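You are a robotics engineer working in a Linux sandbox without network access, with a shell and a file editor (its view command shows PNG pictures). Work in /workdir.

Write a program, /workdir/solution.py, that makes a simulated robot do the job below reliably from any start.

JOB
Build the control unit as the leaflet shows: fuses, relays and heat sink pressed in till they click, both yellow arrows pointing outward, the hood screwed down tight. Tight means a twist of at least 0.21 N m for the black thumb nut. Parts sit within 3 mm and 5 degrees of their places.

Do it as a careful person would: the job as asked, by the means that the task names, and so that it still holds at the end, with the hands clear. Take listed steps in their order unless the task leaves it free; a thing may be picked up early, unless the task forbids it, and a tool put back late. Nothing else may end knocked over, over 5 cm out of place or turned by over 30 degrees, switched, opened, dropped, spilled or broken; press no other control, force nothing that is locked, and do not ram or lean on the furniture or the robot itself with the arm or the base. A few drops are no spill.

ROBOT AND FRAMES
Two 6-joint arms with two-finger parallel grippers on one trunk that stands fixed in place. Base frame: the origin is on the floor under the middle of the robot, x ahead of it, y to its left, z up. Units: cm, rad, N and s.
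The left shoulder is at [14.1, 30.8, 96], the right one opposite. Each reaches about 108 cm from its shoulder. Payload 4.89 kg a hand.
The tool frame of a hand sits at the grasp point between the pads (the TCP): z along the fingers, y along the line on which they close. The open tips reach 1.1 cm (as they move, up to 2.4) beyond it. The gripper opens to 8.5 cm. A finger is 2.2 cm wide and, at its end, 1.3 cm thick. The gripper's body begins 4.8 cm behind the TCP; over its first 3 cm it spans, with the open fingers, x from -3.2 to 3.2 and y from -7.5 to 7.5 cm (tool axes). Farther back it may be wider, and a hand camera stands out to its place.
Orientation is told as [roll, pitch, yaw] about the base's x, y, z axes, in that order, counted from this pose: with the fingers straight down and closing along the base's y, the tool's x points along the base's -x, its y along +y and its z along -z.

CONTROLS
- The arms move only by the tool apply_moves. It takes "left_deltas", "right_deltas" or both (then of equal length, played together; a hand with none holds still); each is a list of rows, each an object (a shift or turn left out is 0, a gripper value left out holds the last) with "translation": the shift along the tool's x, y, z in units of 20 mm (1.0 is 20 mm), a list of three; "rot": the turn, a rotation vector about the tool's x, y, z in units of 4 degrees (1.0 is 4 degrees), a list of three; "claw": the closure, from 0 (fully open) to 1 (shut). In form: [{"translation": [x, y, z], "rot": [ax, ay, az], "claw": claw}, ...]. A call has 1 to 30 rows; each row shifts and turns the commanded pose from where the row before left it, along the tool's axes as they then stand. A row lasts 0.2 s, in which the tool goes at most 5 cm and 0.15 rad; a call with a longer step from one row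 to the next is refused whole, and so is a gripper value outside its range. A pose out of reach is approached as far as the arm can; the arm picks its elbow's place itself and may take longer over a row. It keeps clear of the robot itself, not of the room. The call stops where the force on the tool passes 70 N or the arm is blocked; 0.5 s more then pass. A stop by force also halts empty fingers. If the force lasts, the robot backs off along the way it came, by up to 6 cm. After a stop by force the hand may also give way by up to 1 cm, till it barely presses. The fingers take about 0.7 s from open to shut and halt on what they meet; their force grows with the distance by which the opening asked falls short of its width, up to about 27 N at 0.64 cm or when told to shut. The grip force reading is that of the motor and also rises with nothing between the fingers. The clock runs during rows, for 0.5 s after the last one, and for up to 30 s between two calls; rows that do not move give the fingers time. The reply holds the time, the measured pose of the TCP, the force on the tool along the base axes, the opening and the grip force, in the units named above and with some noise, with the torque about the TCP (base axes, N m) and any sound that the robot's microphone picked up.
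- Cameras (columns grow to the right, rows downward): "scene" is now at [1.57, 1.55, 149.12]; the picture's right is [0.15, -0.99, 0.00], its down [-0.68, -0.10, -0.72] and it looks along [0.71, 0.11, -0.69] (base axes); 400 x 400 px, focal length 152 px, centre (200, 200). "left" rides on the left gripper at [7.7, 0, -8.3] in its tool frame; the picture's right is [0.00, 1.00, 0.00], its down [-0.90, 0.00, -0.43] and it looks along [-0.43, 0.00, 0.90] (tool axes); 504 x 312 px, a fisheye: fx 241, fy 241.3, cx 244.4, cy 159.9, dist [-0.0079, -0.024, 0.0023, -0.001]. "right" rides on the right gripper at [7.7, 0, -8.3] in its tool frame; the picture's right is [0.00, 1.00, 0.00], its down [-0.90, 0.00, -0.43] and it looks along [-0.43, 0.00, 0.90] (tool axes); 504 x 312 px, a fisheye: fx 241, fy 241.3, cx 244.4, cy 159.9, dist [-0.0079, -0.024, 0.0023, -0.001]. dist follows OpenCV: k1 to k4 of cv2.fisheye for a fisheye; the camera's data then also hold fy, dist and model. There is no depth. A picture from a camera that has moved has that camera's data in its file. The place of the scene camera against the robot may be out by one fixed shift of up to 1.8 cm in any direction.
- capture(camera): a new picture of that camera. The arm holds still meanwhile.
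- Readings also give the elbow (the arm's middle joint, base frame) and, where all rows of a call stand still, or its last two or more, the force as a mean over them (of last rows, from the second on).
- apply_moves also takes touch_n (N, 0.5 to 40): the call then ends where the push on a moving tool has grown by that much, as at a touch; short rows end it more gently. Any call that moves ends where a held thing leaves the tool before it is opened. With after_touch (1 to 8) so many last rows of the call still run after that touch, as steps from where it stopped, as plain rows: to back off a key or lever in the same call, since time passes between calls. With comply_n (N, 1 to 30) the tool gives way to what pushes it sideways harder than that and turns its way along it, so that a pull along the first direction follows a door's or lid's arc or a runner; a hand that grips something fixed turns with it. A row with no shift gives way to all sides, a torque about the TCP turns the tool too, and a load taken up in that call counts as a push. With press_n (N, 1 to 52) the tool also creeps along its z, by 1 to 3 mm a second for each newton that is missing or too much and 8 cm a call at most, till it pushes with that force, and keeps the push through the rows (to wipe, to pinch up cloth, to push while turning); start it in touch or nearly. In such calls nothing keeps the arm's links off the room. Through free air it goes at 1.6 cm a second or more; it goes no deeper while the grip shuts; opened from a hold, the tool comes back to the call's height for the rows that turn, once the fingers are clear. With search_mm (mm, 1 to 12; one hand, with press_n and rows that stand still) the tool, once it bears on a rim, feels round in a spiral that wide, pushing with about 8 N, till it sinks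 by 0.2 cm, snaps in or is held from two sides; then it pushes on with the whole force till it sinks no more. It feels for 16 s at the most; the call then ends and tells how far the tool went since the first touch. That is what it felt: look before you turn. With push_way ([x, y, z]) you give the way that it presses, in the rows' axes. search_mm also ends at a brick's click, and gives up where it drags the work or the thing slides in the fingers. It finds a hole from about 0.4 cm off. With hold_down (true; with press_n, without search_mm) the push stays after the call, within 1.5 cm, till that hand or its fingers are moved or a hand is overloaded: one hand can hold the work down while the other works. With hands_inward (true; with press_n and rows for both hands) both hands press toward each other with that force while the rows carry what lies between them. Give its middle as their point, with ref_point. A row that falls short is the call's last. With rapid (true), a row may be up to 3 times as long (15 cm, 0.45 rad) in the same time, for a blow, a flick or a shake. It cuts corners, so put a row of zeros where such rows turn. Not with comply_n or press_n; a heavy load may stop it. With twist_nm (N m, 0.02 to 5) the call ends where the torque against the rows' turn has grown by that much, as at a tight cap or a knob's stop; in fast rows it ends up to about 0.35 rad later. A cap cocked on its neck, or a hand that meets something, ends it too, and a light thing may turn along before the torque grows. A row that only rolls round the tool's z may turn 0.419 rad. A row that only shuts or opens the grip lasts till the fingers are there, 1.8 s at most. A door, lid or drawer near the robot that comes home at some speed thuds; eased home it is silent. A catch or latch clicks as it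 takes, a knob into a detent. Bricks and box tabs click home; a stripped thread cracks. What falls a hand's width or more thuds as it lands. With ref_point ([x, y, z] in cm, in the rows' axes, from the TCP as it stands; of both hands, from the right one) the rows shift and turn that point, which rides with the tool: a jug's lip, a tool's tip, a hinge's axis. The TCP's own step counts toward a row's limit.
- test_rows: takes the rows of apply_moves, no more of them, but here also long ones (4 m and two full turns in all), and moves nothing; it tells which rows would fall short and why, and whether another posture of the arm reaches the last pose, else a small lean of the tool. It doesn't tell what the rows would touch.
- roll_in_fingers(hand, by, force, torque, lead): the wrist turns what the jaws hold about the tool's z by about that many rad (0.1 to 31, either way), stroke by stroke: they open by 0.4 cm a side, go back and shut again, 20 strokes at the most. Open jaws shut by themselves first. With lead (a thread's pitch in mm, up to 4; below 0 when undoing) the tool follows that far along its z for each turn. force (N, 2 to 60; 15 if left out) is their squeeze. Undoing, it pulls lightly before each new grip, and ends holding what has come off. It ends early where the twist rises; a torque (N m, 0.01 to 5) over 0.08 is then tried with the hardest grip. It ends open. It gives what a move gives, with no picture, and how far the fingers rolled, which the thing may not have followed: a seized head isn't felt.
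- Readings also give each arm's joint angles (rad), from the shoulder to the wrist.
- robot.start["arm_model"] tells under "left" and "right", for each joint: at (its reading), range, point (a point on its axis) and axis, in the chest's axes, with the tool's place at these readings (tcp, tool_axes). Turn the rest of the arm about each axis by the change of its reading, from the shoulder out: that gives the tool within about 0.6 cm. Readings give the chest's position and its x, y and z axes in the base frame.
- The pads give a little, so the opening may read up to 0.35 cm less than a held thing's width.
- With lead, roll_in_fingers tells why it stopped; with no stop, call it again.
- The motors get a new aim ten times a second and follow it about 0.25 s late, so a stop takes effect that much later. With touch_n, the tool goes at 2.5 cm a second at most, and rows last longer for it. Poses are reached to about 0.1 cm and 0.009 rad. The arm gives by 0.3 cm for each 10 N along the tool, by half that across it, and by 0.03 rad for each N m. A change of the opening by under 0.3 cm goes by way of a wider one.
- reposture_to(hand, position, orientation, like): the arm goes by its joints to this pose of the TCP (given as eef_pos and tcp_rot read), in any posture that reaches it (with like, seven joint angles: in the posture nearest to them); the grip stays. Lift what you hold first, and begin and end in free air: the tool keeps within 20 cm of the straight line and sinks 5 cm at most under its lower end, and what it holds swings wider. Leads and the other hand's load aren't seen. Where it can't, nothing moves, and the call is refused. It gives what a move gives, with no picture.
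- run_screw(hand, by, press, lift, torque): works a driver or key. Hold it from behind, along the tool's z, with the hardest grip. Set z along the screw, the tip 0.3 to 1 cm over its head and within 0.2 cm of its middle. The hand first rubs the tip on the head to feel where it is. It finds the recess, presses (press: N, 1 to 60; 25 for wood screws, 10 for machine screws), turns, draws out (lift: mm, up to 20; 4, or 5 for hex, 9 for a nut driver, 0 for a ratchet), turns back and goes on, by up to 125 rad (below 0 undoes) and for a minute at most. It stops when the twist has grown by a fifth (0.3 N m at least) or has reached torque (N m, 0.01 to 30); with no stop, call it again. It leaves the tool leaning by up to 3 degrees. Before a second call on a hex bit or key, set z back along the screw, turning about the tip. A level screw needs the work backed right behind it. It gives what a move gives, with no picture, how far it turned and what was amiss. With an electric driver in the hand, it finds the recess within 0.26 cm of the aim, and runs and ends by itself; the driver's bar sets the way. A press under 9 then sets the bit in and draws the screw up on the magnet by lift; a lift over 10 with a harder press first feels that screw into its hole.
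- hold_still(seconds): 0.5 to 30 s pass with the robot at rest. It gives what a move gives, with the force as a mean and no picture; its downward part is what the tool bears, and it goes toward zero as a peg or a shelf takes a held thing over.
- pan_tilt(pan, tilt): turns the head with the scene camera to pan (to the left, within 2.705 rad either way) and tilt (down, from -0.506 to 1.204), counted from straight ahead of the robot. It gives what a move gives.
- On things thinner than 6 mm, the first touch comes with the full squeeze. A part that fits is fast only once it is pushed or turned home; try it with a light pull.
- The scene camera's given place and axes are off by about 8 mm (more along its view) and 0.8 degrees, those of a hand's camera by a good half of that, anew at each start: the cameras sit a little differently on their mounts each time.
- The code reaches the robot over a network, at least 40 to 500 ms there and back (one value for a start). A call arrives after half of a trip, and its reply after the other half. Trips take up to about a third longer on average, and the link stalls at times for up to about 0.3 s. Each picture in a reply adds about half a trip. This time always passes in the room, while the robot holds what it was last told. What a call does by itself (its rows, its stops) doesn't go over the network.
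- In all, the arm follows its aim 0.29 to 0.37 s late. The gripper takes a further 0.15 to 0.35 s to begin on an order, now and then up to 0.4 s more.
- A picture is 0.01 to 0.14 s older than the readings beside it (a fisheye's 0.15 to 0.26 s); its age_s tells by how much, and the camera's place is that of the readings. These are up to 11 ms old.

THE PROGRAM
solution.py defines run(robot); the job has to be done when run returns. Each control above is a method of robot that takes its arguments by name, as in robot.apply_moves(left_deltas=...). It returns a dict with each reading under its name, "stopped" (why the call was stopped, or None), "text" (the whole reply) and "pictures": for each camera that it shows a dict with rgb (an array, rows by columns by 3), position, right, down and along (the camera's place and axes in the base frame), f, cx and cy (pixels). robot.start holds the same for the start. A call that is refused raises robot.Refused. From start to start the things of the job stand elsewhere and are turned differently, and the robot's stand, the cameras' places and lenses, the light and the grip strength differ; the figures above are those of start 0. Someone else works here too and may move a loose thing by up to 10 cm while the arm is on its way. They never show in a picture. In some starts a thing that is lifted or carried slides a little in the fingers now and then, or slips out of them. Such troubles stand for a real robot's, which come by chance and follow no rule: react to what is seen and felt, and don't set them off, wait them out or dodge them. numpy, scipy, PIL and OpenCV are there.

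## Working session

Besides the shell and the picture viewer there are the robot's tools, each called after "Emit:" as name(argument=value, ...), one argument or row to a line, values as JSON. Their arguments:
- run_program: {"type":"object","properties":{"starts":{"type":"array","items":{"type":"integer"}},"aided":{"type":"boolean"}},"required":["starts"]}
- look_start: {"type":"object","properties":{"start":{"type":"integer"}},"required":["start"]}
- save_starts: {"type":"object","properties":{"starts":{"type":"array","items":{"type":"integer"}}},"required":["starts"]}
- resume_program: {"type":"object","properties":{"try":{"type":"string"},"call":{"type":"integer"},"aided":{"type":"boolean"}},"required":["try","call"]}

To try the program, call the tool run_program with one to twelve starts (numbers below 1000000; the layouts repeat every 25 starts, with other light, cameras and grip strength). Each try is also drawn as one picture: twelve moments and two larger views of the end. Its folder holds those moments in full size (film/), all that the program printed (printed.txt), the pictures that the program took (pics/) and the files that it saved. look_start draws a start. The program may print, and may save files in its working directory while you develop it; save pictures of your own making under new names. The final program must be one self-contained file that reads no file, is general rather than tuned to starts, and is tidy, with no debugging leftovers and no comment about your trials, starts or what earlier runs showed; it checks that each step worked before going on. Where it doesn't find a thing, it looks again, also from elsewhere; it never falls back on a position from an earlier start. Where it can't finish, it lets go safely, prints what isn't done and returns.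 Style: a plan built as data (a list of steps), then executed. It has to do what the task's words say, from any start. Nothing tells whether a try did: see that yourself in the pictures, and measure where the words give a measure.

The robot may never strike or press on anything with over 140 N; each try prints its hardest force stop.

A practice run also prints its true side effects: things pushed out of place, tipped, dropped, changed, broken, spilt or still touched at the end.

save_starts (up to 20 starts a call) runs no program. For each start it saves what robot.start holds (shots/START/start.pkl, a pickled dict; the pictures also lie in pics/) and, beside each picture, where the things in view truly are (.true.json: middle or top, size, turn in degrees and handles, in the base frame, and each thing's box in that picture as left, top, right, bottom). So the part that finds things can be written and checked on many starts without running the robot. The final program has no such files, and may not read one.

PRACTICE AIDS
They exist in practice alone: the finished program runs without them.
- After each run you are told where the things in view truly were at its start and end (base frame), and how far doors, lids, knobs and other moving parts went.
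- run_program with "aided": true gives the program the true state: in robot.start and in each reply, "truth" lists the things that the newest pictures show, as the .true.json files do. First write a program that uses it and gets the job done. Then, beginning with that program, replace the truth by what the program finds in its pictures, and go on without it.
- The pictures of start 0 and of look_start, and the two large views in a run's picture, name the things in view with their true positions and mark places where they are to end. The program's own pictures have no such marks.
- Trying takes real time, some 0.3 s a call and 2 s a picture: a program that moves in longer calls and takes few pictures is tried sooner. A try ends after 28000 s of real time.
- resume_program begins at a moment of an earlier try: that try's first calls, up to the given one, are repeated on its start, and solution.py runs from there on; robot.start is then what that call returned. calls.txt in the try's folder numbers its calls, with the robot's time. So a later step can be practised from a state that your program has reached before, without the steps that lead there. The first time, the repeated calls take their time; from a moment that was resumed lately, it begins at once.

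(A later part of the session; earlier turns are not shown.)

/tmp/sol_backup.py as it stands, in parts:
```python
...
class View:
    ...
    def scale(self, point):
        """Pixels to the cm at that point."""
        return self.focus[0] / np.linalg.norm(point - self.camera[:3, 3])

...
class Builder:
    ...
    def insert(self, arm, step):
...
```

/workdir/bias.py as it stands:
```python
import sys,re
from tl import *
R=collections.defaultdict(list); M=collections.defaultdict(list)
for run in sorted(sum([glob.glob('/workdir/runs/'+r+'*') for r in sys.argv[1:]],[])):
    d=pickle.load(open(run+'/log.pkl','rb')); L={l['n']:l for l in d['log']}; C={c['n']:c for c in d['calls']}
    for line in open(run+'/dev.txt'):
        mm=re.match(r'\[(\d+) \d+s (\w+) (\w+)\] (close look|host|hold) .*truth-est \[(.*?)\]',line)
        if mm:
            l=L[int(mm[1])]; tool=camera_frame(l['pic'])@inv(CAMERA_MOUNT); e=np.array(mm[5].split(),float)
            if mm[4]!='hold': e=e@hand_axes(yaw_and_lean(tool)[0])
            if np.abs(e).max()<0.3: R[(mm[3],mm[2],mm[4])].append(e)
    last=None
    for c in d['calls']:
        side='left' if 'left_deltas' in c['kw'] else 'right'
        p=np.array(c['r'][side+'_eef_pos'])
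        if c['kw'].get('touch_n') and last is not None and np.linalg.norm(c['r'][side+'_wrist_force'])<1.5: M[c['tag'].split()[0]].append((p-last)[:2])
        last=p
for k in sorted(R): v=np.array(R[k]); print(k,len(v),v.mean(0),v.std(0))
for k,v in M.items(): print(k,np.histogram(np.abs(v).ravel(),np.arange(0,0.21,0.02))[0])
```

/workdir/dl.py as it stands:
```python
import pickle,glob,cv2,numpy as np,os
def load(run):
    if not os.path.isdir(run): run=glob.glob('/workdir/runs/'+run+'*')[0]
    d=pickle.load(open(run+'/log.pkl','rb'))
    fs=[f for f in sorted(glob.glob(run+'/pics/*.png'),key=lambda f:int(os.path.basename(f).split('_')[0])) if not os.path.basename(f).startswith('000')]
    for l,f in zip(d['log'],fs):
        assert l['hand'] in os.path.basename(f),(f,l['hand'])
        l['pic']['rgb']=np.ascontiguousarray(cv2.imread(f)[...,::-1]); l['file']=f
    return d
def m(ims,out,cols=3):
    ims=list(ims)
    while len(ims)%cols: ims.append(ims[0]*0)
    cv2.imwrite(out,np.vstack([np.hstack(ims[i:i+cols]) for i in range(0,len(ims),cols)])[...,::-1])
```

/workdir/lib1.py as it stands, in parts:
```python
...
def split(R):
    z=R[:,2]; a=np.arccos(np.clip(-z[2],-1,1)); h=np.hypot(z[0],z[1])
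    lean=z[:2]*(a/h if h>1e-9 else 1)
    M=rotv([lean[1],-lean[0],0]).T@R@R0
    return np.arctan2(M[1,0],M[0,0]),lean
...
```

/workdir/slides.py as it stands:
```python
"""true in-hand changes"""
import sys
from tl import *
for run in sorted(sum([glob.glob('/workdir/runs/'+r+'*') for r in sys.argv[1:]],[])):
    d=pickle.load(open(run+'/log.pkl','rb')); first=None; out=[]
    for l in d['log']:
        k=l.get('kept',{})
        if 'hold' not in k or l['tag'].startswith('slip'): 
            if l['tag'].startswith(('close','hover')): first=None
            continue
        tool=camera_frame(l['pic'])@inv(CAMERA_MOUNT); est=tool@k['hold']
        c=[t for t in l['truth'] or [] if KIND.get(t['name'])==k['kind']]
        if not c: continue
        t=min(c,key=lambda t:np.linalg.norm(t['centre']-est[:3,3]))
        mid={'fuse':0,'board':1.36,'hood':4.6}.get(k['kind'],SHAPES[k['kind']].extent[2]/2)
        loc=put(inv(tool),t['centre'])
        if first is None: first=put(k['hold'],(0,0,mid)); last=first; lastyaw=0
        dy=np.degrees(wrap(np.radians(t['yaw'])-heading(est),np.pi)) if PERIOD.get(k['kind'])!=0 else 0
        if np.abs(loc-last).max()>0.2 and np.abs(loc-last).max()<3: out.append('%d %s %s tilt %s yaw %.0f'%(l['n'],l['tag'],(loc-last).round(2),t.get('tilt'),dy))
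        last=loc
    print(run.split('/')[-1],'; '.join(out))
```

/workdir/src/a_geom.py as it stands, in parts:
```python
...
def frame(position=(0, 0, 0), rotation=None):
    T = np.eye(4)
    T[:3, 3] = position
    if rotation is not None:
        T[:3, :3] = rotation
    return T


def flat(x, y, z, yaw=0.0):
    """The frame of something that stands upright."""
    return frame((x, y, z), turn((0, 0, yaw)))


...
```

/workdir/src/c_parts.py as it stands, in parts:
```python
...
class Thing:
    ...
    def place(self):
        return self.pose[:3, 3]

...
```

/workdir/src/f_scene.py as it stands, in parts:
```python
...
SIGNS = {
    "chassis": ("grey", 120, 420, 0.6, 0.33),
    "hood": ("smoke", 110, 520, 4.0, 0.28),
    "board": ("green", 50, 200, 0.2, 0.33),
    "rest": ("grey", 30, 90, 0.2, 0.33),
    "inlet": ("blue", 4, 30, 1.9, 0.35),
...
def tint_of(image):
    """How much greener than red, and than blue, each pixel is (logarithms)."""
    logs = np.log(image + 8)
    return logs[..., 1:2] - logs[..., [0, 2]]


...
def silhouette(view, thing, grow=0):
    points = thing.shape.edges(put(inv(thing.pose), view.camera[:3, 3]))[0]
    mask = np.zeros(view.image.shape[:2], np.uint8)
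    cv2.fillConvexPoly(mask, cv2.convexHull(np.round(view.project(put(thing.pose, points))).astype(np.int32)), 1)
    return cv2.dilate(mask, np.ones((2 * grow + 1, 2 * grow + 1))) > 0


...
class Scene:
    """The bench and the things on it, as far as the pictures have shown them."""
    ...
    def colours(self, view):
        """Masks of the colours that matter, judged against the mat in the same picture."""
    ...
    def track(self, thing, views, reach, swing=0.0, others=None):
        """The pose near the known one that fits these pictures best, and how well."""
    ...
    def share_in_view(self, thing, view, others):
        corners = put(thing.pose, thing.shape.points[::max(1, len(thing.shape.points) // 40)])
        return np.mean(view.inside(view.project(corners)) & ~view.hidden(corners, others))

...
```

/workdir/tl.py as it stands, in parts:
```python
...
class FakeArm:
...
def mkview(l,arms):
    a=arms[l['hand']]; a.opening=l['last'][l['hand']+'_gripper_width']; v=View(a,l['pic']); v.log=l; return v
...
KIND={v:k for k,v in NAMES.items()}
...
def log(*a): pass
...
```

```bash
cd /workdir && for r in 116 118; do echo "#### $r"; awk '/hold/ && ($9>0.2 || $8>0.2)' runs/017_start$r/dev.txt | head -0; grep ' hold ' runs/017_start$r/dev.txt | awk '{if ($8>0.2 || $8<-0.2) print}' | cut -c1-160; done; python slides.py 017 | head -30; python bias.py 017; python err.py 017 | cut -c1-700
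```

```text
#### 116
[139 336s seat board] hold 2.800 0.676 0.650 0.191 truth-est [-0.08  0.05  0.92] yaw -0.4 tilt 1
[204 476s held sink] hold 2.200 0.529 0.600 0.128 truth-est [-0.04 -0.06  1.01] yaw 0.2 tilt 2
[206 481s seat sink] hold 2.200 0.590 0.300 0.000 truth-est [-0.04  0.    0.46] yaw -0.1 tilt 2
[208 484s seat sink] hold 2.200 0.601 0.300 0.004 truth-est [-0.05  0.02  0.44] yaw -0.1 tilt 2
[318 726s seat hood] hold 1.210 0.525 0.300 0.150 truth-est [ 0.05 -0.03  0.47] yaw -0.6 tilt 0
#### 118
[234 511s seat relay] hold 2.090 0.575 0.350 0.257 truth-est [0.01 0.1  0.46] yaw 0.5 tilt 1
[309 659s seat fan] hold 1.470 0.465 0.700 0.210 truth-est [0.05 0.09 0.8 ] yaw -0.1 tilt 0
017_start112 
017_start113 
017_start114 
017_start115 
017_start116 139 seat board [-0.1   0.08  0.63] tilt 1 yaw -0; 204 held sink [-0.04 -0.06  0.93] tilt 2 yaw 0; 318 seat hood [0.1  0.04 0.33] tilt 0 yaw -1
017_start117 164 held fuse [-0.22 -0.07  0.03] tilt 12 yaw 0
017_start118 234 seat relay [-0.03  0.07  0.28] tilt 1 yaw 0; 309 seat fan [0.09 0.07 0.65] tilt 0 yaw -0; 327 held hood [0.08 0.15 0.21] tilt 0 yaw -0
017_start119 
017_start120 
017_start121 77 held spacer [ 0.2   0.01 -0.05] tilt 0 yaw 0
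017_start122 
017_start123 
('board', 'close', 'close look') 11 [-0.023  0.014  0.046] [0.033 0.047 0.063]
('board', 'done', 'host') 11 [ 0.018 -0.003  0.046] [0.043 0.038 0.063]
('board', 'held', 'hold') 11 [-0.004  0.005  0.054] [0.037 0.049 0.088]
('board', 'seat', 'hold') 24 [-0.03  -0.013  0.06 ] [0.058 0.045 0.061]
('board', 'seat', 'host') 25 [0.012 0.004 0.027] [0.054 0.065 0.056]
('board', 'stuck', 'hold') 4 [ 0.065 -0.053  0.058] [0.021 0.013 0.034]
('board', 'stuck', 'host') 4 [0.095 0.021 0.01 ] [0.033 0.084 0.   ]
('fan', 'close', 'close look') 13 [-0.01   0.002  0.048] [0.038 0.058 0.062]
('fan', 'done', 'host') 11 [ 0.012 -0.006  0.046] [0.054 0.042 0.063]
('fan', 'held', 'hold') 13 [-0.022 -0.004  0.035] [0.033 0.054 0.076]
('fan', 'seat', 'hold') 22 [ 0.009 -0.017  0.047] [0.055 0.053 0.076]
('fan', 'seat', 'host') 23 [ 0.018 -0.011  0.043] [0.053 0.044 0.061]
('fuse', 'close', 'close look') 22 [-0.024  0.    -0.007] [0.043 0.058 0.048]
('fuse', 'done', 'host') 22 [-0.027  0.002 -0.024] [0.053 0.052 0.063]
('fuse', 'held', 'hold') 22 [-0.014  0.001 -0.008] [0.059 0.052 0.057]
('fuse', 'seat', 'hold') 46 [-0.036 -0.008 -0.017] [0.076 0.041 0.061]
('fuse', 'seat', 'host') 46 [-0.025 -0.022 -0.013] [0.06  0.041 0.066]
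('hood', 'close', 'close look') 11 [-0.035 -0.009  0.046] [0.043 0.054 0.063]
('hood', 'done', 'host') 15 [0.038 0.026 0.059] [0.072 0.089 0.067]
('hood', 'held', 'hold') 11 [-0.002 -0.007  0.103] [0.066 0.068 0.085]
('hood', 'seat', 'hold') 41 [ 0.022 -0.01   0.131] [0.06  0.043 0.076]
('hood', 'seat', 'host') 51 [ 0.012 -0.004  0.039] [0.045 0.05  0.059]
('inlet', 'close', 'close look') 15 [-0.068 -0.014  0.041] [0.066 0.048 0.06 ]
('inlet', 'done', 'host') 11 [-0.009 -0.015  0.046] [0.045 0.048 0.063]
('inlet', 'held', 'hold') 15 [-0.03  -0.008  0.044] [0.058 0.047 0.068]
('inlet', 'seat', 'hold') 27 [-0.032 -0.006  0.069] [0.039 0.047 0.077]
('inlet', 'seat', 'host') 27 [-0.013 -0.024  0.051] [0.051 0.044 0.064]
('inlet', 'stuck', 'hold') 3 [-0.047 -0.01   0.123] [0.012 0.029 0.045]
('inlet', 'stuck', 'host') 3 [-0.019 -0.03   0.08 ] [0.009 0.043 0.057]
('nut', 'close', 'close look') 24 [0.053 0.002 0.065] [0.054 0.042 0.065]
('nut', 'done', 'host') 18 [ 0.031  0.011 -0.012] [0.085 0.06  0.064]
('nut', 'held', 'hold') 24 [ 0.061 -0.     0.052] [0.07  0.04  0.057]
('nut', 'seat', 'hold') 53 [ 0.049 -0.01   0.079] [0.043 0.046 0.062]
('nut', 'seat', 'host') 53 [ 0.012  0.008 -0.009] [0.079 0.079 0.064]
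('nut', 'stuck', 'hold') 11 [ 0.086 -0.003  0.076] [0.039 0.043 0.102]
('nut', 'stuck', 'host') 11 [ 0.138  0.016 -0.003] [0.014 0.015 0.063]
('relay', 'close', 'close look') 24 [-0.012 -0.006  0.041] [0.063 0.051 0.063]
('relay', 'done', 'host') 22 [-0.02  -0.007 -0.024] [0.066 0.061 0.063]
('relay', 'held', 'hold') 24 [-0.007  0.005  0.035] [0.073 0.048 0.064]
('relay', 'seat', 'hold') 48 [-0.03  -0.005  0.052] [0.085 0.045 0.062]
('relay', 'seat', 'host') 49 [-0.023  0.    -0.02 ] [0.07  0.056 0.061]
('sink', 'close', 'close look') 12 [0.012 0.013 0.033] [0.039 0.07  0.059]
('sink', 'done', 'host') 11 [-0.026 -0.019 -0.024] [0.057 0.058 0.063]
('sink', 'held', 'hold') 11 [ 0.024 -0.002 -0.008] [0.042 0.05  0.061]
('sink', 'seat', 'hold') 23 [-0.022  0.003  0.011] [0.089 0.04  0.061]
('sink', 'seat', 'host') 25 [-0.02   0.017 -0.03 ] [0.063 0.038 0.058]
('spacer', 'close', 'close look') 51 [ 0.016 -0.002  0.034] [0.055 0.048 0.056]
('spacer', 'done', 'host') 47 [ 0.    -0.011  0.045] [0.05  0.04  0.061]
('spacer', 'held', 'hold') 51 [ 0.02  -0.011  0.031] [0.067 0.042 0.064]
('spacer', 'seat', 'hold') 101 [ 0.01  -0.012  0.04 ] [0.071 0.048 0.068]
('spacer', 'seat', 'host') 101 [-0.01  -0.012  0.042] [0.053 0.043 0.058]
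('spacer', 'stuck', 'hold') 7 [ 0.039 -0.053  0.041] [0.027 0.025 0.01 ]
('spacer', 'stuck', 'host') 7 [-0.016 -0.039  0.113] [0.026 0.028 0.042]
close [125  65  42  37  30  32  10   4   2   0]
seat [89 53 31 31 15  7  1  1  0  0]
held [6 2 4 1 3 3 1 2 1 1]
stuck [2 3 1 0 1 1 0 0 0 0]
spacer 47 mean [ 0.02   0.002 -0.016 -0.005] sd [0.049 0.045 0.05  0.042]
    (0.09 0.05|0.09) (0.03 0.10|2.11) (0.09 0.05|0.07) (-0.00 0.10|0.10) (0.05 -0.09|0.08) (0.00 0.00|2.07) (-0.09 -0.05|0.06) (0.00 0.00|0.07) (0.12 -0.05|0.09) (0.01 -0.03|0.08) (-0.02 0.02|0.06) (-0.01 0.03|0.07) (0.00 0.00|0.05) (0.10 -0.03|0.08) (0.00 0.00|0.09) (-0.10 0.03|2.05) (0.02 -0.02|0.07) (0.01 -0.03|0.07) (0.07 -0.00|2.01) (0.01 0.01|0.06) (-0.09 -0.05|2.01) (0.00 0.00|0.10) (0.00 0.00|0.12) (0.00 0.00|2.08) (0.02 -0.02|0.06) (0.01 -0.03|0.04) (-0.02 0.02|0.06) (0.09 0.03|-0.07) (0.09 0.05|0.74) (0.00 0.00|2.08) (0.00 0.00|0.08) (-0.03 -0.10|0.05) (0.00 0.00|1.49) (0.03 0.10|2.12) (0.00 0.00|1.52) (0.03 0.10|2.17) (0.02 -0.02|2.05) (0.03 0.06|0.08) (0.07 -0.00|-0.07) (-0.01 0.
board 11 mean [-0.049  0.022 -0.011 -0.018] sd [0.046 0.056 0.057 0.043]
    (-0.10 0.10|0.87) (-0.10 0.10|0.97) (0.00 0.00|0.04) (0.00 0.00|0.05) (-0.07 0.07|0.26) (0.00 0.00|0.05) (0.00 0.00|0.07) (-0.10 -0.00|0.10) (-0.10 -0.10|1.04) (-0.07 0.07|0.10) (0.00 0.00|0.05)
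fuse 22 mean [-0.022  0.031 -0.014 -0.002] sd [0.042 0.048 0.05  0.05 ]
    (0.00 0.00|0.39) (0.00 0.00|0.38) (0.00 0.00|0.39) (0.00 0.00|0.36) (-0.08 0.08|0.27) (-0.01 0.10|0.24) (0.00 0.00|0.37) (-0.00 0.10|0.37) (-0.01 0.07|0.41) (-0.06 0.02|0.21) (0.00 0.00|0.34) (-0.10 -0.00|0.40) (-0.01 0.01|0.38) (0.06 0.03|0.35) (0.00 0.00|0.40) (0.00 0.00|0.38) (0.00 -0.00|0.41) (0.00 0.00|0.36) (-0.01 0.00|0.34) (-0.08 0.17|0.24) (-0.10 0.10|0.33) (-0.10 -0.00|0.36)
sink 11 mean [-0.041 -0.018  0.02  -0.003] sd [0.059 0.029 0.059 0.053]
    (0.00 0.00|0.07) (0.00 0.00|0.06) (-0.12 -0.06|0.10) (-0.05 -0.06|0.47) (0.01 -0.07|0.31) (-0.10 -0.00|0.37) (0.08 -0.00|-0.03) (-0.10 -0.00|0.06) (-0.10 -0.00|0.04) (-0.06 -0.00|0.07) (0.00 0.00|0.30)
relay 22 mean [-0.003  0.001  0.006  0.   ] sd [0.06  0.058 0.05  0.058]
    (0.00 0.00|0.09) (0.00 0.00|0.08) (0.00 0.00|0.11) (0.00 0.00|0.52) (0.05 -0.02|0.07) (-0.09 0.02|0.09) (-0.10 -0.00|0.04) (0.03 0.09|0.09) (-0.09 0.12|0.08) (-0.02 -0.05|0.53) (0.00 -0.10|0.10) (0.10 -0.00|0.07) (0.05 -0.02|0.07) (-0.09 0.02|0.04) (0.10 0.10|0.12) (0.00 0.00|0.10) (0.00 -0.00|0.09) (0.00 -0.10|0.55) (-0.09 -0.02|0.06) (-0.02 0.09|0.06) (0.10 -0.10|0.08) (0.00 0.00|0.21)
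inlet 11 mean [-0.051 -0.003 -0.011  0.02 ] sd [0.062 0.01  0.042 0.036]
    (0.00 0.00|0.09) (-0.10 0.00|0.82) (-0.14 -0.02|1.01) (-0.10 -0.00|0.85) (0.03 0.02|0.91) (0.00 0.00|0.94) (0.00 -0.02|0.11) (0.00 0.00|0.08) (0.00 0.00|0.08) (-0.14 -0.02|0.03) (-0.10 -0.00|0.83)
fan 11 mean [ 0.027 -0.001 -0.019 -0.021] sd [0.04  0.023 0.036 0.037]
    (0.00 0.00|1.11) (0.00 0.00|0.06) (-0.00 -0.04|0.08) (0.00 0.00|1.09) (0.03 -0.04|1.04) (0.00 0.00|1.05) (-0.00 0.04|0.06) (0.10 0.00|0.05) (0.00 0.00|1.05) (0.07 0.03|0.09) (0.10 0.00|0.06)
hood 11 mean [-0.06   0.024  0.014 -0.005] sd [0.051 0.107 0.065 0.045]
    (0.00 0.00|0.11) (0.00 0.00|0.14) (-0.07 0.07|0.13) (0.00 0.00|0.12) (-0.07 0.07|0.14) (-0.00 -0.10|0.10) (-0.12 0.16|0.38) (-0.15 -0.24|1.55) (-0.09 0.11|0.09) (-0.07 0.08|0.12) (-0.10 0.10|0.13)
nut 18 mean [ 0.046 -0.062  0.004  0.004] sd [0.077 0.092 0.076 0.057]
    (0.07 -0.12|1.10) (0.00 0.00|1.22) (0.20 -0.00|1.34) (-0.03 -0.10|1.39) (0.07 0.19|1.33) (-0.11 -0.16|1.28) (0.10 0.00|1.29) (0.00 0.00|1.29) (0.02 -0.07|0.66) (0.04 -0.14|1.23) (0.10 0.00|0.70) (0.00 0.00|0.70) (0.17 -0.11|1.32) (0.03 -0.19|1.25) (0.06 -0.03|1.28) (-0.09 -0.07|1.43) (0.10 -0.10|1.40) (0.10 -0.21|1.33)
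```

```bash
cd /workdir && cat > /tmp/sv.py <<'EOF'
import sys; sys.path.insert(0,'/workdir')
from tl import *
ims=[]
for r in sys.argv[1:]:
    d=load(r); ims+=[l['pic']['rgb'] for l in d['log'] if l['tag']=='survey'][:4]
m(ims,'/tmp/a.png',4)
EOF
python /tmp/sv.py 017_start123 017_start118 017_start122 017_start120; cat t5.py
```

```text
from tl import *
ims=[]
for run,s,sel in (('009_start7',7,(1,4,10,7)),('009_start2',2,(4,8,9,10,11))):
    L=load(run)['log']; arms={'left':FakeArm(),'right':FakeArm()}
    V=[mkview(L[i],arms) for i in sel]
    t0=time.time()
    sc=Scene(*find_bench(pickle.load(open(f'shots/{s}/start.pkl','rb'))['pictures']['scene']))
    sc.measure_bench(V); print(sc.bench[:3,3],sc.size,time.time()-t0)
    sc.find_leaflet(V); print(time.time()-t0)
    sc.notice(V); print(time.time()-t0)
    print(report(sc,alltruth(L[:12])))
    ims+=[draw(v,sc.things,230,640,at=(244,160))[100:540] for v in V[:3]]
m(ims,'/tmp/a.png',3)
```

View /tmp/a.png

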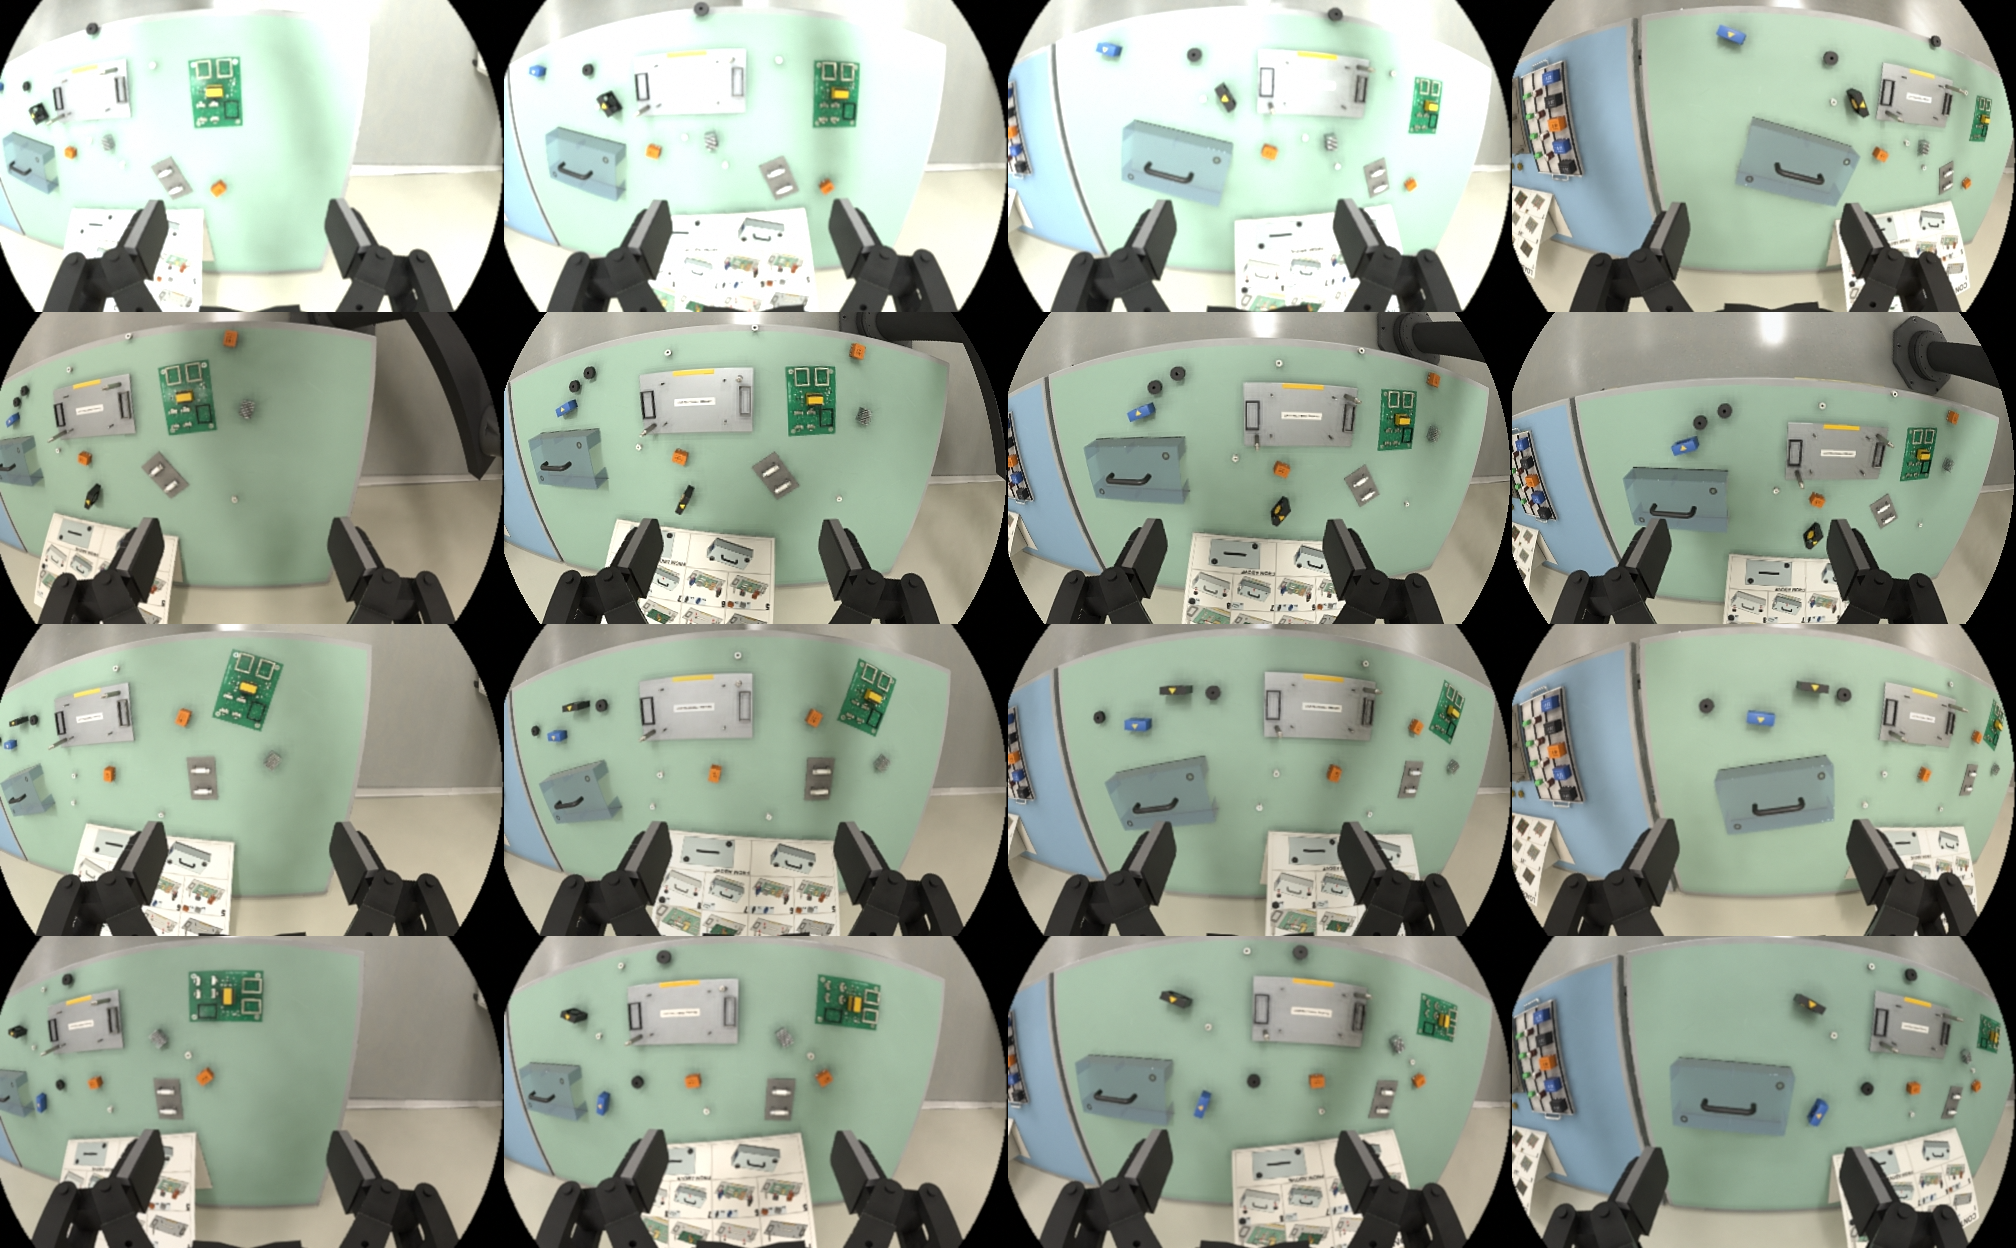

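```bash
cd /workdir && cat > /tmp/ex.py <<'EOF'
import sys; sys.path.insert(0,'/workdir')
from tl import *
for r in sorted(glob.glob('/workdir/runs/01[4-7]*')):
    d=load(r); out=[]
    for l in d['log'][:22]:
        im=l['pic']['rgb'][20:200,100:400]; out.append('%s%d/%d'%(l['hand'][0],np.median(im[...,1]),100*(im[...,1]>250).mean()))
    print(os.path.basename(r) if 0 else r[-12:],' '.join(out))
d=load('017_start123'); m([cv2.resize(l['pic']['rgb'],None,fx=0.7,fy=0.7) for l in d['log'][:30]],'/tmp/a.png',5)
EOF
python /tmp/ex.py
```

```text
014_start100 l187/0 l183/0 l179/0 l187/0 l170/0 l143/0 l174/0 l166/0 l151/0 l165/0 l184/6 l163/0 l137/0 l141/0 l165/0 l170/0 l172/0 l163/0 l175/0 l154/0 l158/0 l163/0
014_start101 l170/0 l169/0 l174/0 r194/0 l151/0 l148/0 l190/0 l156/0 l157/0 l174/0 l171/0 l147/0 l137/0 l150/0 l145/0 l146/0 l149/0 l185/0 l161/0 l164/0 l144/0 l152/0
014_start102 r201/0 r191/0 r209/0 r211/0 r186/1 r204/4 r197/7 r209/8 r166/0 r215/4 r187/0 r164/0 r172/0 r162/0 r184/0 r181/0 r188/0 r195/0 r164/0 r178/0 r165/0 r178/0
014_start103 l208/0 l216/0 l203/0 r196/0 l189/0 l175/0 l208/4 l203/2 l181/0 l206/3 l231/35 l181/0 l173/0 l179/0 l164/0 l159/0 l178/0 l197/0 l208/0 l178/0 l187/0 l172/0
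014_start104 l153/0 l158/0 l143/0 l151/0 l139/0 l127/0 l142/0 l125/0 l134/0 l141/0 l153/0 l132/0 l126/0 l127/0 l113/0 l126/0 l131/0 l140/0 l128/0 l126/0 l128/0 l126/0
014_start105 l179/0 l187/0 l175/0 r193/0 l165/0 l163/0 l173/0 l166/0 l163/0 l180/0 l197/9 l184/1 l172/0 l160/0 l149/0 l158/0 l153/0 l192/0 l162/0 l187/0 l166/0 l169/0
014_start106 l158/0 l171/0 l164/0 r162/0 l140/0 l146/0 l153/0 l141/0 l144/0 l151/0 l173/0 l125/0 l125/0 l133/0 l127/0 l132/0 l136/0 l133/0 l132/0 l129/0 l124/0 l124/0
014_start107 l206/0 l209/1 l198/0 r227/0 l192/0 l175/0 l204/0 l201/1 l177/0 l213/8 l206/8 l168/0 l149/0 l159/0 l175/0 l173/0 l175/0 l159/0 l148/0 l136/0 l203/3 l190/0
014_start108 l225/11 l187/0 l191/0 l204/0 l179/0 l159/0 l194/0 l168/0 l168/0 l193/2 l197/4 l164/0 l149/0 l154/0 l148/0 l138/0 l141/0 l145/0 l164/0 l190/0 l169/0 l164/0
014_start109 l151/0 r169/0 r171/0 r173/0 r163/0 r156/0 r190/2 r169/0 r159/0 r156/0 r158/0 r156/1 r135/0 r143/0 r150/0 r130/0 r144/1 r141/0 r141/0 r141/0 r150/0 r128/0
014_start110 r187/0 r181/0 r198/0 r193/0 r187/2 r155/0 r197/6 r191/6 r197/0 r186/0 r186/0 r166/1 r160/1 r164/2 r167/0 r166/0 r152/0 r171/0 r180/0 r164/0 r160/0 r168/0
014_start111 r199/0 r193/0 r203/0 r189/0 r182/0 r159/0 r209/3 r176/0 r189/0 r176/0 r203/3 r166/0 r152/0 r145/0 r148/0 r159/0 r158/0 r153/0 r134/0 r154/0 r164/0 r148/0
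/015_start13 l176/0 l208/0 l177/0 r161/0 l154/0 l155/0 l176/0 l174/0 l148/0 l183/0 l178/0 l160/0 l154/0 l152/0 l171/0
s/015_start4 l167/0 l169/0 l172/0 l183/0 l153/0 l148/0 l162/0 l156/0 l145/0 l161/0 l175/0 l153/0 l139/0 l137/0 l147/2 l139/0 l148/0 l141/0 l136/0 l144/0 l134/0 l135/0
/016_start13 l176/0 l208/0 l178/0 r161/0 l154/0 l155/0 l176/0 l174/0 l148/0 l182/0 l178/0 l161/0 l154/0 l153/0 l171/0 l160/0 l169/0 l146/0 l155/0 l164/0 l166/0 l181/0
s/016_start4 l167/0 l168/0 l172/0 l183/0 l153/0 l148/0 l162/0 l156/0 l145/0 l160/0 l175/0 l154/0 l138/0 l150/0 l135/0 l132/0 l139/1 l150/1 l152/0 l150/0 l160/0 l149/0
017_start112 l177/0 l170/0 l172/0 r168/0 l165/0 l146/0 l167/0 l167/0 l153/0 l187/1 l191/5 l179/1 l161/1 l165/1 l137/0 l137/0 l152/0 l184/0 l180/0 l195/0 l161/0 l160/0
017_start113 l179/0 l184/0 l186/0 r184/0 l174/0 l169/0 l172/0 l177/0 l158/0 l170/0 l197/10 l178/0 l167/0 l145/0 l157/0 l180/0 l193/0 l183/0 l179/0 l157/0 l162/0 l168/0
017_start114 r207/0 r225/11 r224/6 r221/1 r206/3 r184/2 r226/20 r207/9 r214/17 r206/1 r213/10 r191/1 r173/0 r185/2 r164/0 r178/0 r201/0 r206/5 r173/1 r174/1 r170/0 r193/0
017_start115 l150/0 l167/0 l169/0 r166/0 l135/0 l136/0 l154/0 l148/0 l140/0 l156/0 l154/0 l172/0 l173/0 l171/0 l128/0 l134/0 l138/0 l163/0 l161/0 l171/0 l147/0 l151/0
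017_start116 r185/0 r201/0 r201/0 r194/0 r190/0 r185/2 r200/0 r185/0 r187/0 r203/0 r202/3 r176/0 r177/0 r173/0 r168/0 r159/0 r178/0 r173/0 r161/0 r169/0 r177/0 r172/0
017_start117 l179/0 l174/0 l176/0 r169/0 l159/0 l133/0 l176/0 l155/0 l152/0 l157/0 l178/0 l156/0 l148/0 l145/0 l152/0 l157/0 l144/0 l161/0 l172/0 l153/0 l153/0 l142/0
017_start118 l161/0 r186/0 r171/0 r159/0 r152/0 r145/0 r173/0 r157/0 r154/0 r162/0 r176/0 r149/0 r140/0 r150/1 r139/0 r140/0 r125/0 r160/0 r145/0 r124/0 r138/0 r147/0
017_start119 l147/0 l151/0 l164/0 r149/0 l162/0 l144/0 l155/0 l153/0 l136/0 l159/0 l172/0 l157/0 l144/0 l143/0 l127/0 l119/0 l130/0 l171/0 l172/0 l160/0 l145/0 l142/0
017_start120 l165/0 l182/0 l168/0 r171/0 l138/0 l143/0 l158/0 l156/0 l133/0 l168/0 l156/0 l144/0 l132/0 l135/0 l144/0 l145/0 l161/0 l151/0 l152/0 l144/0 l148/0 l131/0
017_start121 r209/0 r205/2 r205/0 r230/14 r206/3 r180/1 r224/15 r221/17 r190/0 r185/0 r187/1 r185/1 r169/2 r163/0 r164/0 r180/0 r189/2 r163/0 r173/0 r172/0 r175/0 r178/0
017_start122 l187/0 l178/0 l171/0 r194/0 l172/0 l141/0 l177/0 l164/0 l163/0 l169/0 l194/1 l158/0 l147/0 l143/0 l140/0 l149/0 l158/0 l183/0 l176/0 l168/0 l172/0 l178/0
017_start123 l254/64 l254/71 l254/66 r206/0 l254/63 l220/28 l249/48 l254/66 l225/30 l255/82 l254/60 l232/30 l215/4 l234/24 l221/8 l210/1 l218/7 l239/32 l243/41 l253/56 l241/38 l254/60
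```

View /tmp/a.png

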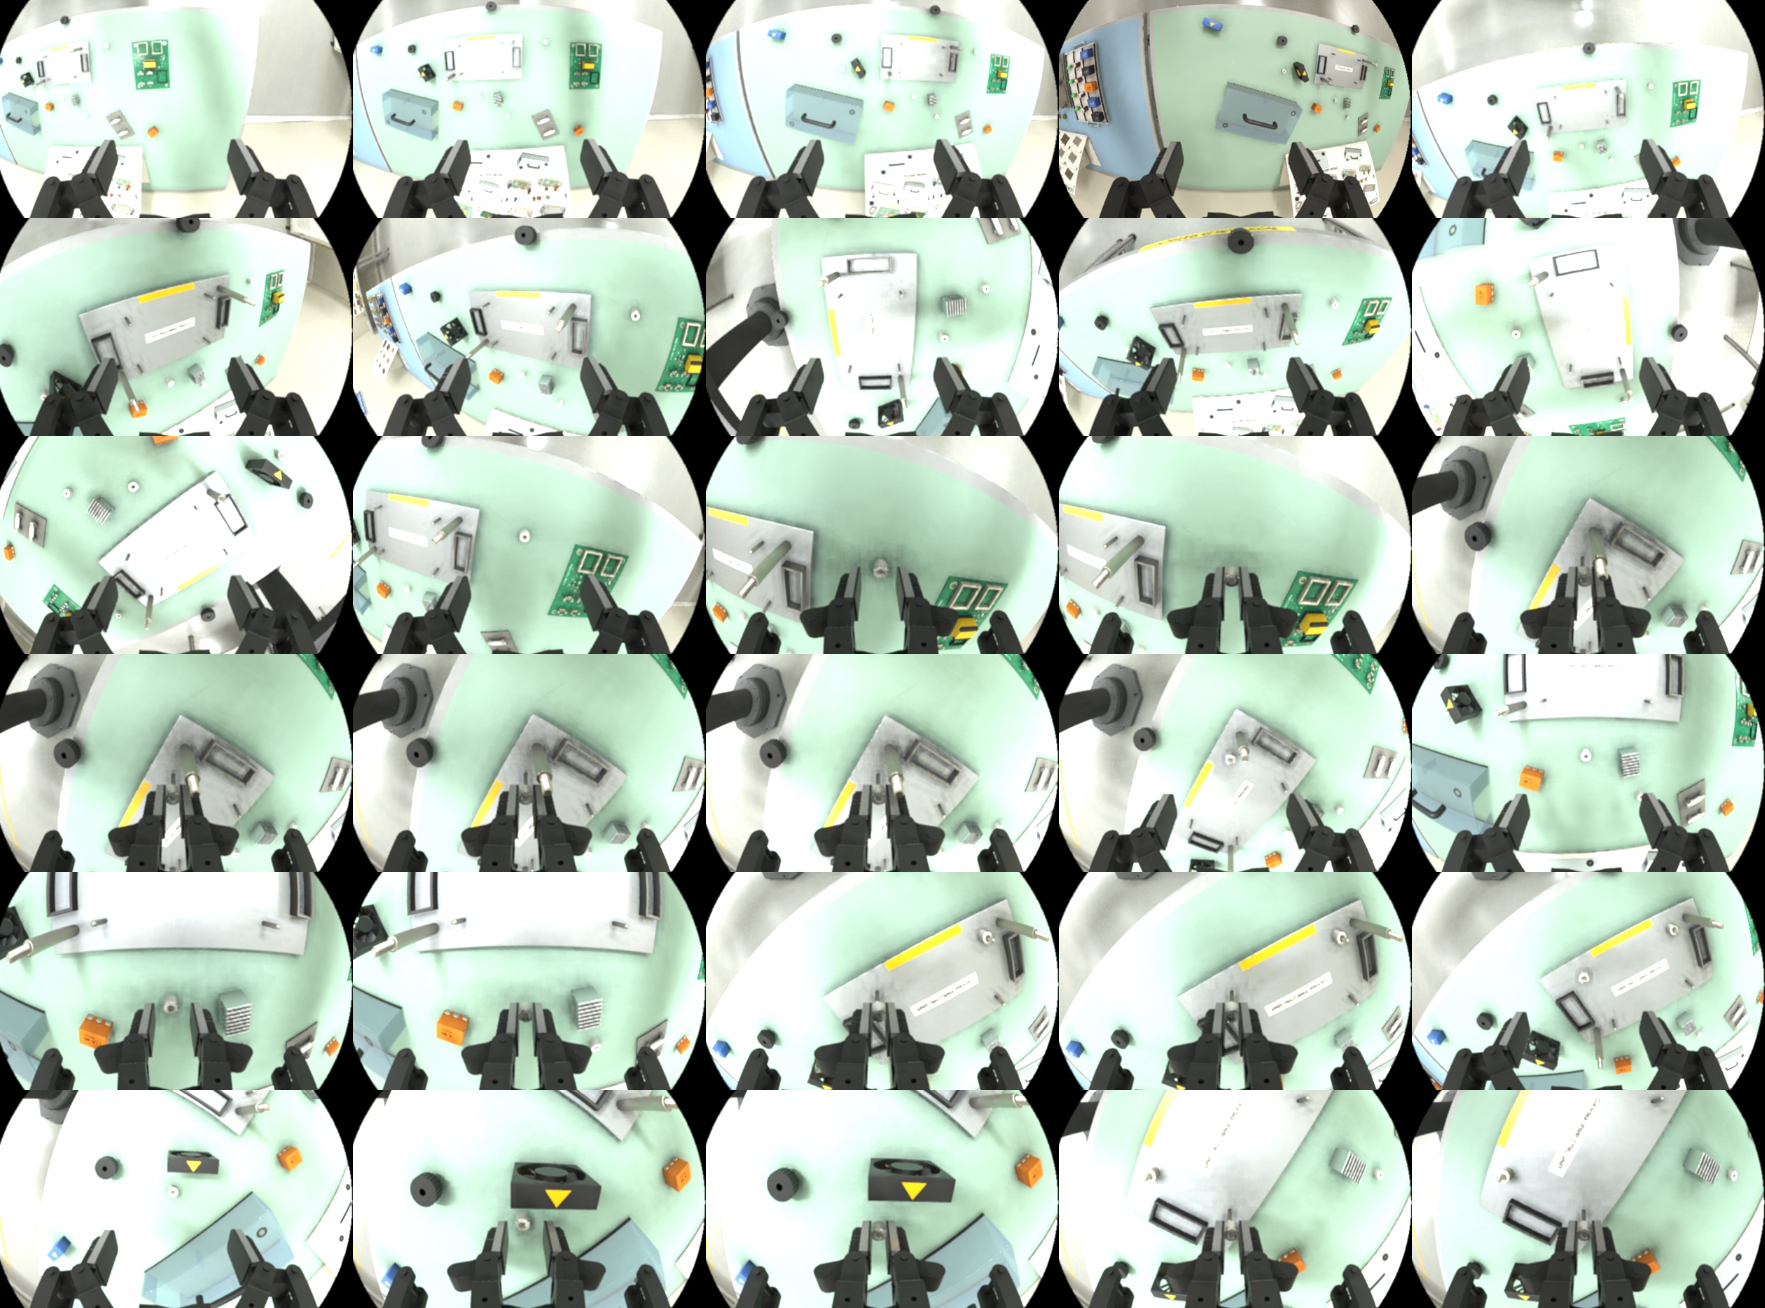

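```bash
cd /workdir && cat >> tl.py <<'EOF'
def truthing(t):
    k=KIND.get(t['name'])
    if not k: return None
    T=flat(*t['centre'][:2],t['centre'][2] if k=='fuse' else t['foot_top_z'][0],np.radians(t['yaw'])+(np.pi if k=='fan' else 0))
    if k=='leaflet': T=T@flat(0,-9.65,0)
    u=Thing(k,T); u.tilt=t.get('tilt',0); return u
def setup(run):
    """scene with true loose things at the start, arms with calibrated lenses, log"""
    d=load(run); st=d['states'][min(d['states'])]; last=d['states'][max(d['states'])]
    arms={s:FakeArm() for s in ('left','right')}
    for s,L in zip(('left','right'),last['lens']): arms[s].lens=L; arms[s].calibrated=not np.allclose(L,np.eye(4))
    sc=Scene(st['bench'],st['size']); sc.level=st['level']
    return d,st,arms,sc
EOF
cat > /tmp/dg.py <<'EOF'
import sys; sys.path.insert(0,'/workdir')
from tl import *
R=collections.defaultdict(list)
for run in sorted(glob.glob('/workdir/runs/017*')+glob.glob('/workdir/runs/014*')):
    d,st,arms,sc=setup(run)
    for l in d['log']:
        if l['tag'].split()[0] not in('survey','calibrate','hover') or not arms[l['hand']].calibrated: continue
        v=mkview(l,arms); T=[u for u in map(truthing,l['truth']) if u]; C=sc.colours(v)
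        lin=np.log(v.image+8); tint=tint_of(v.image)
        for u in T:
            if u.kind not in SIGNS or u.kind in('chassis',) or u.place[2]>(75.4 if u.kind=='fuse' else 74.1): continue
            u.pose=frame((0,0,sc.level-74))@u.pose
            others=[o for o in T if o is not u and o.kind!='leaflet']
            if sc.share_in_view(u,v,others)<0.9 or v.scale(u.place)<4.5: continue
            p,q=sc.track(u,[v],0.15,0,others); u.pose=p
            s=silhouette(v,u); inner=cv2.erode(s.astype(np.uint8),np.ones((3,3)))>0
            if inner.sum()<4: continue
            ring=silhouette(v,u,8)&~silhouette(v,u,4)
            dt=np.median(tint[ring],0)-np.median(tint[inner],0); dl=np.median(lin[inner].mean(1))-np.median(lin[ring].mean(1))
            R[u.kind].append((v.scale(u.place),q,(C[SIGNS[u.kind][0]]&s).sum()/s.sum(),*dt,dl,int(run[-3:]),l['n']))
pickle.dump(dict(R),open('/tmp/R.pkl','wb'))
for k,v in R.items():
    v=np.array(v); print(k,len(v))
    for name,i in (('q',1),('col',2),('red',3),('blue',4),('light',5)): print('   ',name,np.percentile(v[:,i],(1,5,25,50,75,95,99)))
    for lo,hi in ((4.5,6),(6,8),(8,11),(11,30)):
        w=v[(v[:,0]>lo)&(v[:,0]<hi)]
        if len(w): print('    scale',lo,len(w),'q',np.percentile(w[:,1],(2,10,50)))
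EOF
time python /tmp/dg.py
```

```text
board 123
    q [0.432 0.456 0.518 0.561 0.62  0.701 0.707]
    col [0.461 0.512 0.625 0.687 0.727 0.757 0.775]
    red [-0.479 -0.44  -0.388 -0.325 -0.242 -0.144 -0.096]
    blue [-0.252 -0.201 -0.184 -0.17  -0.15  -0.091 -0.075]
    light [-0.766 -0.748 -0.701 -0.664 -0.616 -0.435 -0.404]
    scale 4.5 71 q [0.433 0.467 0.546]
    scale 6 20 q [0.455 0.468 0.519]
    scale 8 23 q [0.594 0.615 0.661]
    scale 11 9 q [0.639 0.645 0.704]
spacer 593
    q [0.125 0.17  0.287 0.39  0.498 0.582 0.607]
    col [0.    0.189 0.354 0.477 0.609 0.737 0.778]
    red [0.014 0.091 0.118 0.129 0.147 0.164 0.171]
    blue [-0.025  0.016  0.038  0.047  0.055  0.07   0.099]
    light [-0.293 -0.159 -0.013  0.093  0.194  0.288  0.334]
    scale 4.5 192 q [0.12  0.163 0.294]
    scale 6 124 q [0.148 0.201 0.302]
    scale 8 170 q [0.302 0.344 0.447]
    scale 11 106 q [0.432 0.484 0.542]
relay 291
    q [0.417 0.445 0.518 0.57  0.615 0.683 0.699]
    col [0.449 0.579 0.683 0.737 0.815 0.891 0.916]
    red [0.418 0.557 0.616 0.643 0.663 0.683 0.69 ]
    blue [-0.747 -0.728 -0.68  -0.635 -0.592 -0.497 -0.433]
    light [-0.706 -0.641 -0.499 -0.402 -0.325 -0.248 -0.183]
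    scale 4.5 111 q [0.415 0.441 0.506]
    scale 6 45 q [0.471 0.506 0.57 ]
    scale 8 116 q [0.537 0.553 0.613]
    scale 11 19 q [0.564 0.578 0.65 ]
sink 160
    q [-0.104  0.018  0.148  0.286  0.482  0.594  0.672]
    col [0.527 0.579 0.733 0.811 0.864 0.928 0.974]
    red [0.022 0.036 0.063 0.096 0.117 0.143 0.157]
    blue [0.008 0.02  0.031 0.047 0.061 0.08  0.088]
    light [-0.493 -0.455 -0.333 -0.236 -0.171 -0.058  0.006]
    scale 4.5 71 q [-0.105  0.036  0.168]
    scale 6 20 q [0.    0.075 0.218]
    scale 8 57 q [0.167 0.368 0.482]
    scale 11 12 q [0.54  0.549 0.615]
fuse 360
    q [0.149 0.204 0.281 0.333 0.404 0.449 0.474]
    col [0.228 0.318 0.434 0.515 0.625 0.716 0.768]
    red [-0.046 -0.026 -0.006  0.004  0.093  0.153  0.161]
    blue [-0.01  -0.004  0.008  0.027  0.053  0.075  0.095]
    light [0.065 0.146 0.324 0.421 0.507 0.625 0.673]
    scale 4.5 118 q [0.15  0.208 0.287]
    scale 6 74 q [0.156 0.217 0.29 ]
    scale 8 105 q [0.276 0.33  0.393]
    scale 11 63 q [0.352 0.372 0.422]
rest 122
    q [0.465 0.529 0.608 0.639 0.658 0.679 0.695]
    col [0.846 0.869 0.891 0.931 0.947 0.957 0.964]
    red [0.152 0.155 0.16  0.163 0.166 0.172 0.174]
    blue [0.045 0.046 0.05  0.052 0.055 0.062 0.068]
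    light [-0.386 -0.337 -0.301 -0.281 -0.248 -0.205 -0.182]
    scale 4.5 43 q [0.589 0.606 0.656]
    scale 6 13 q [0.552 0.579 0.641]
    scale 8 59 q [0.463 0.526 0.622]
    scale 11 7 q [0.594 0.605 0.621]
fan 123
    q [0.423 0.458 0.506 0.568 0.637 0.721 0.741]
    col [0.293 0.42  0.564 0.645 0.714 0.786 0.819]
    red [0.03  0.046 0.083 0.127 0.148 0.162 0.166]
    blue [-0.056 -0.036 -0.008  0.011  0.029  0.052  0.065]
    light [-1.397 -1.306 -1.084 -0.926 -0.793 -0.696 -0.606]
    scale 4.5 51 q [0.421 0.458 0.503]
    scale 6 22 q [0.481 0.496 0.567]
    scale 8 43 q [0.523 0.553 0.654]
    scale 11 7 q [0.582 0.596 0.664]
nut 293
    q [0.422 0.466 0.56  0.62  0.653 0.687 0.698]
    col [0.208 0.553 0.709 0.793 0.851 0.884 0.899]
    red [-0.025  0.043  0.09   0.13   0.147  0.162  0.167]
    blue [-0.045  0.008  0.035  0.059  0.07   0.082  0.088]
    light [-1.269 -1.177 -1.011 -0.898 -0.802 -0.66  -0.457]
    scale 4.5 116 q [0.409 0.455 0.568]
    scale 6 56 q [0.459 0.502 0.569]
    scale 8 93 q [0.597 0.618 0.665]
    scale 11 28 q [0.586 0.603 0.65 ]
inlet 108
    q [0.425 0.482 0.539 0.591 0.661 0.708 0.727]
    col [0.522 0.565 0.623 0.676 0.742 0.799 0.812]
    red [-0.225 -0.216 -0.176 -0.154 -0.137 -0.113 -0.109]
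    blue [0.396 0.415 0.443 0.466 0.501 0.527 0.54 ]
    light [-0.887 -0.804 -0.573 -0.309 -0.247 -0.178 -0.11 ]
    scale 4.5 43 q [0.422 0.477 0.532]
    scale 6 15 q [0.549 0.56  0.578]
    scale 8 39 q [0.563 0.588 0.653]
    scale 11 11 q [0.662 0.667 0.708]
hood 10
    q [0.469 0.484 0.566 0.626 0.681 0.7   0.704]
    col [0.804 0.812 0.867 0.882 0.889 0.897 0.902]
    red [-0.     0.001  0.004  0.008  0.016  0.018  0.018]
    blue [0.101 0.102 0.105 0.107 0.109 0.116 0.121]
    light [-0.252 -0.246 -0.215 -0.187 -0.163 -0.148 -0.144]
    scale 4.5 7 q [0.47 0.49 0.59]
    scale 8 3 q [0.689 0.689 0.693]
real	4m15.733s
user	4m54.210s
sys	0m9.224s
```

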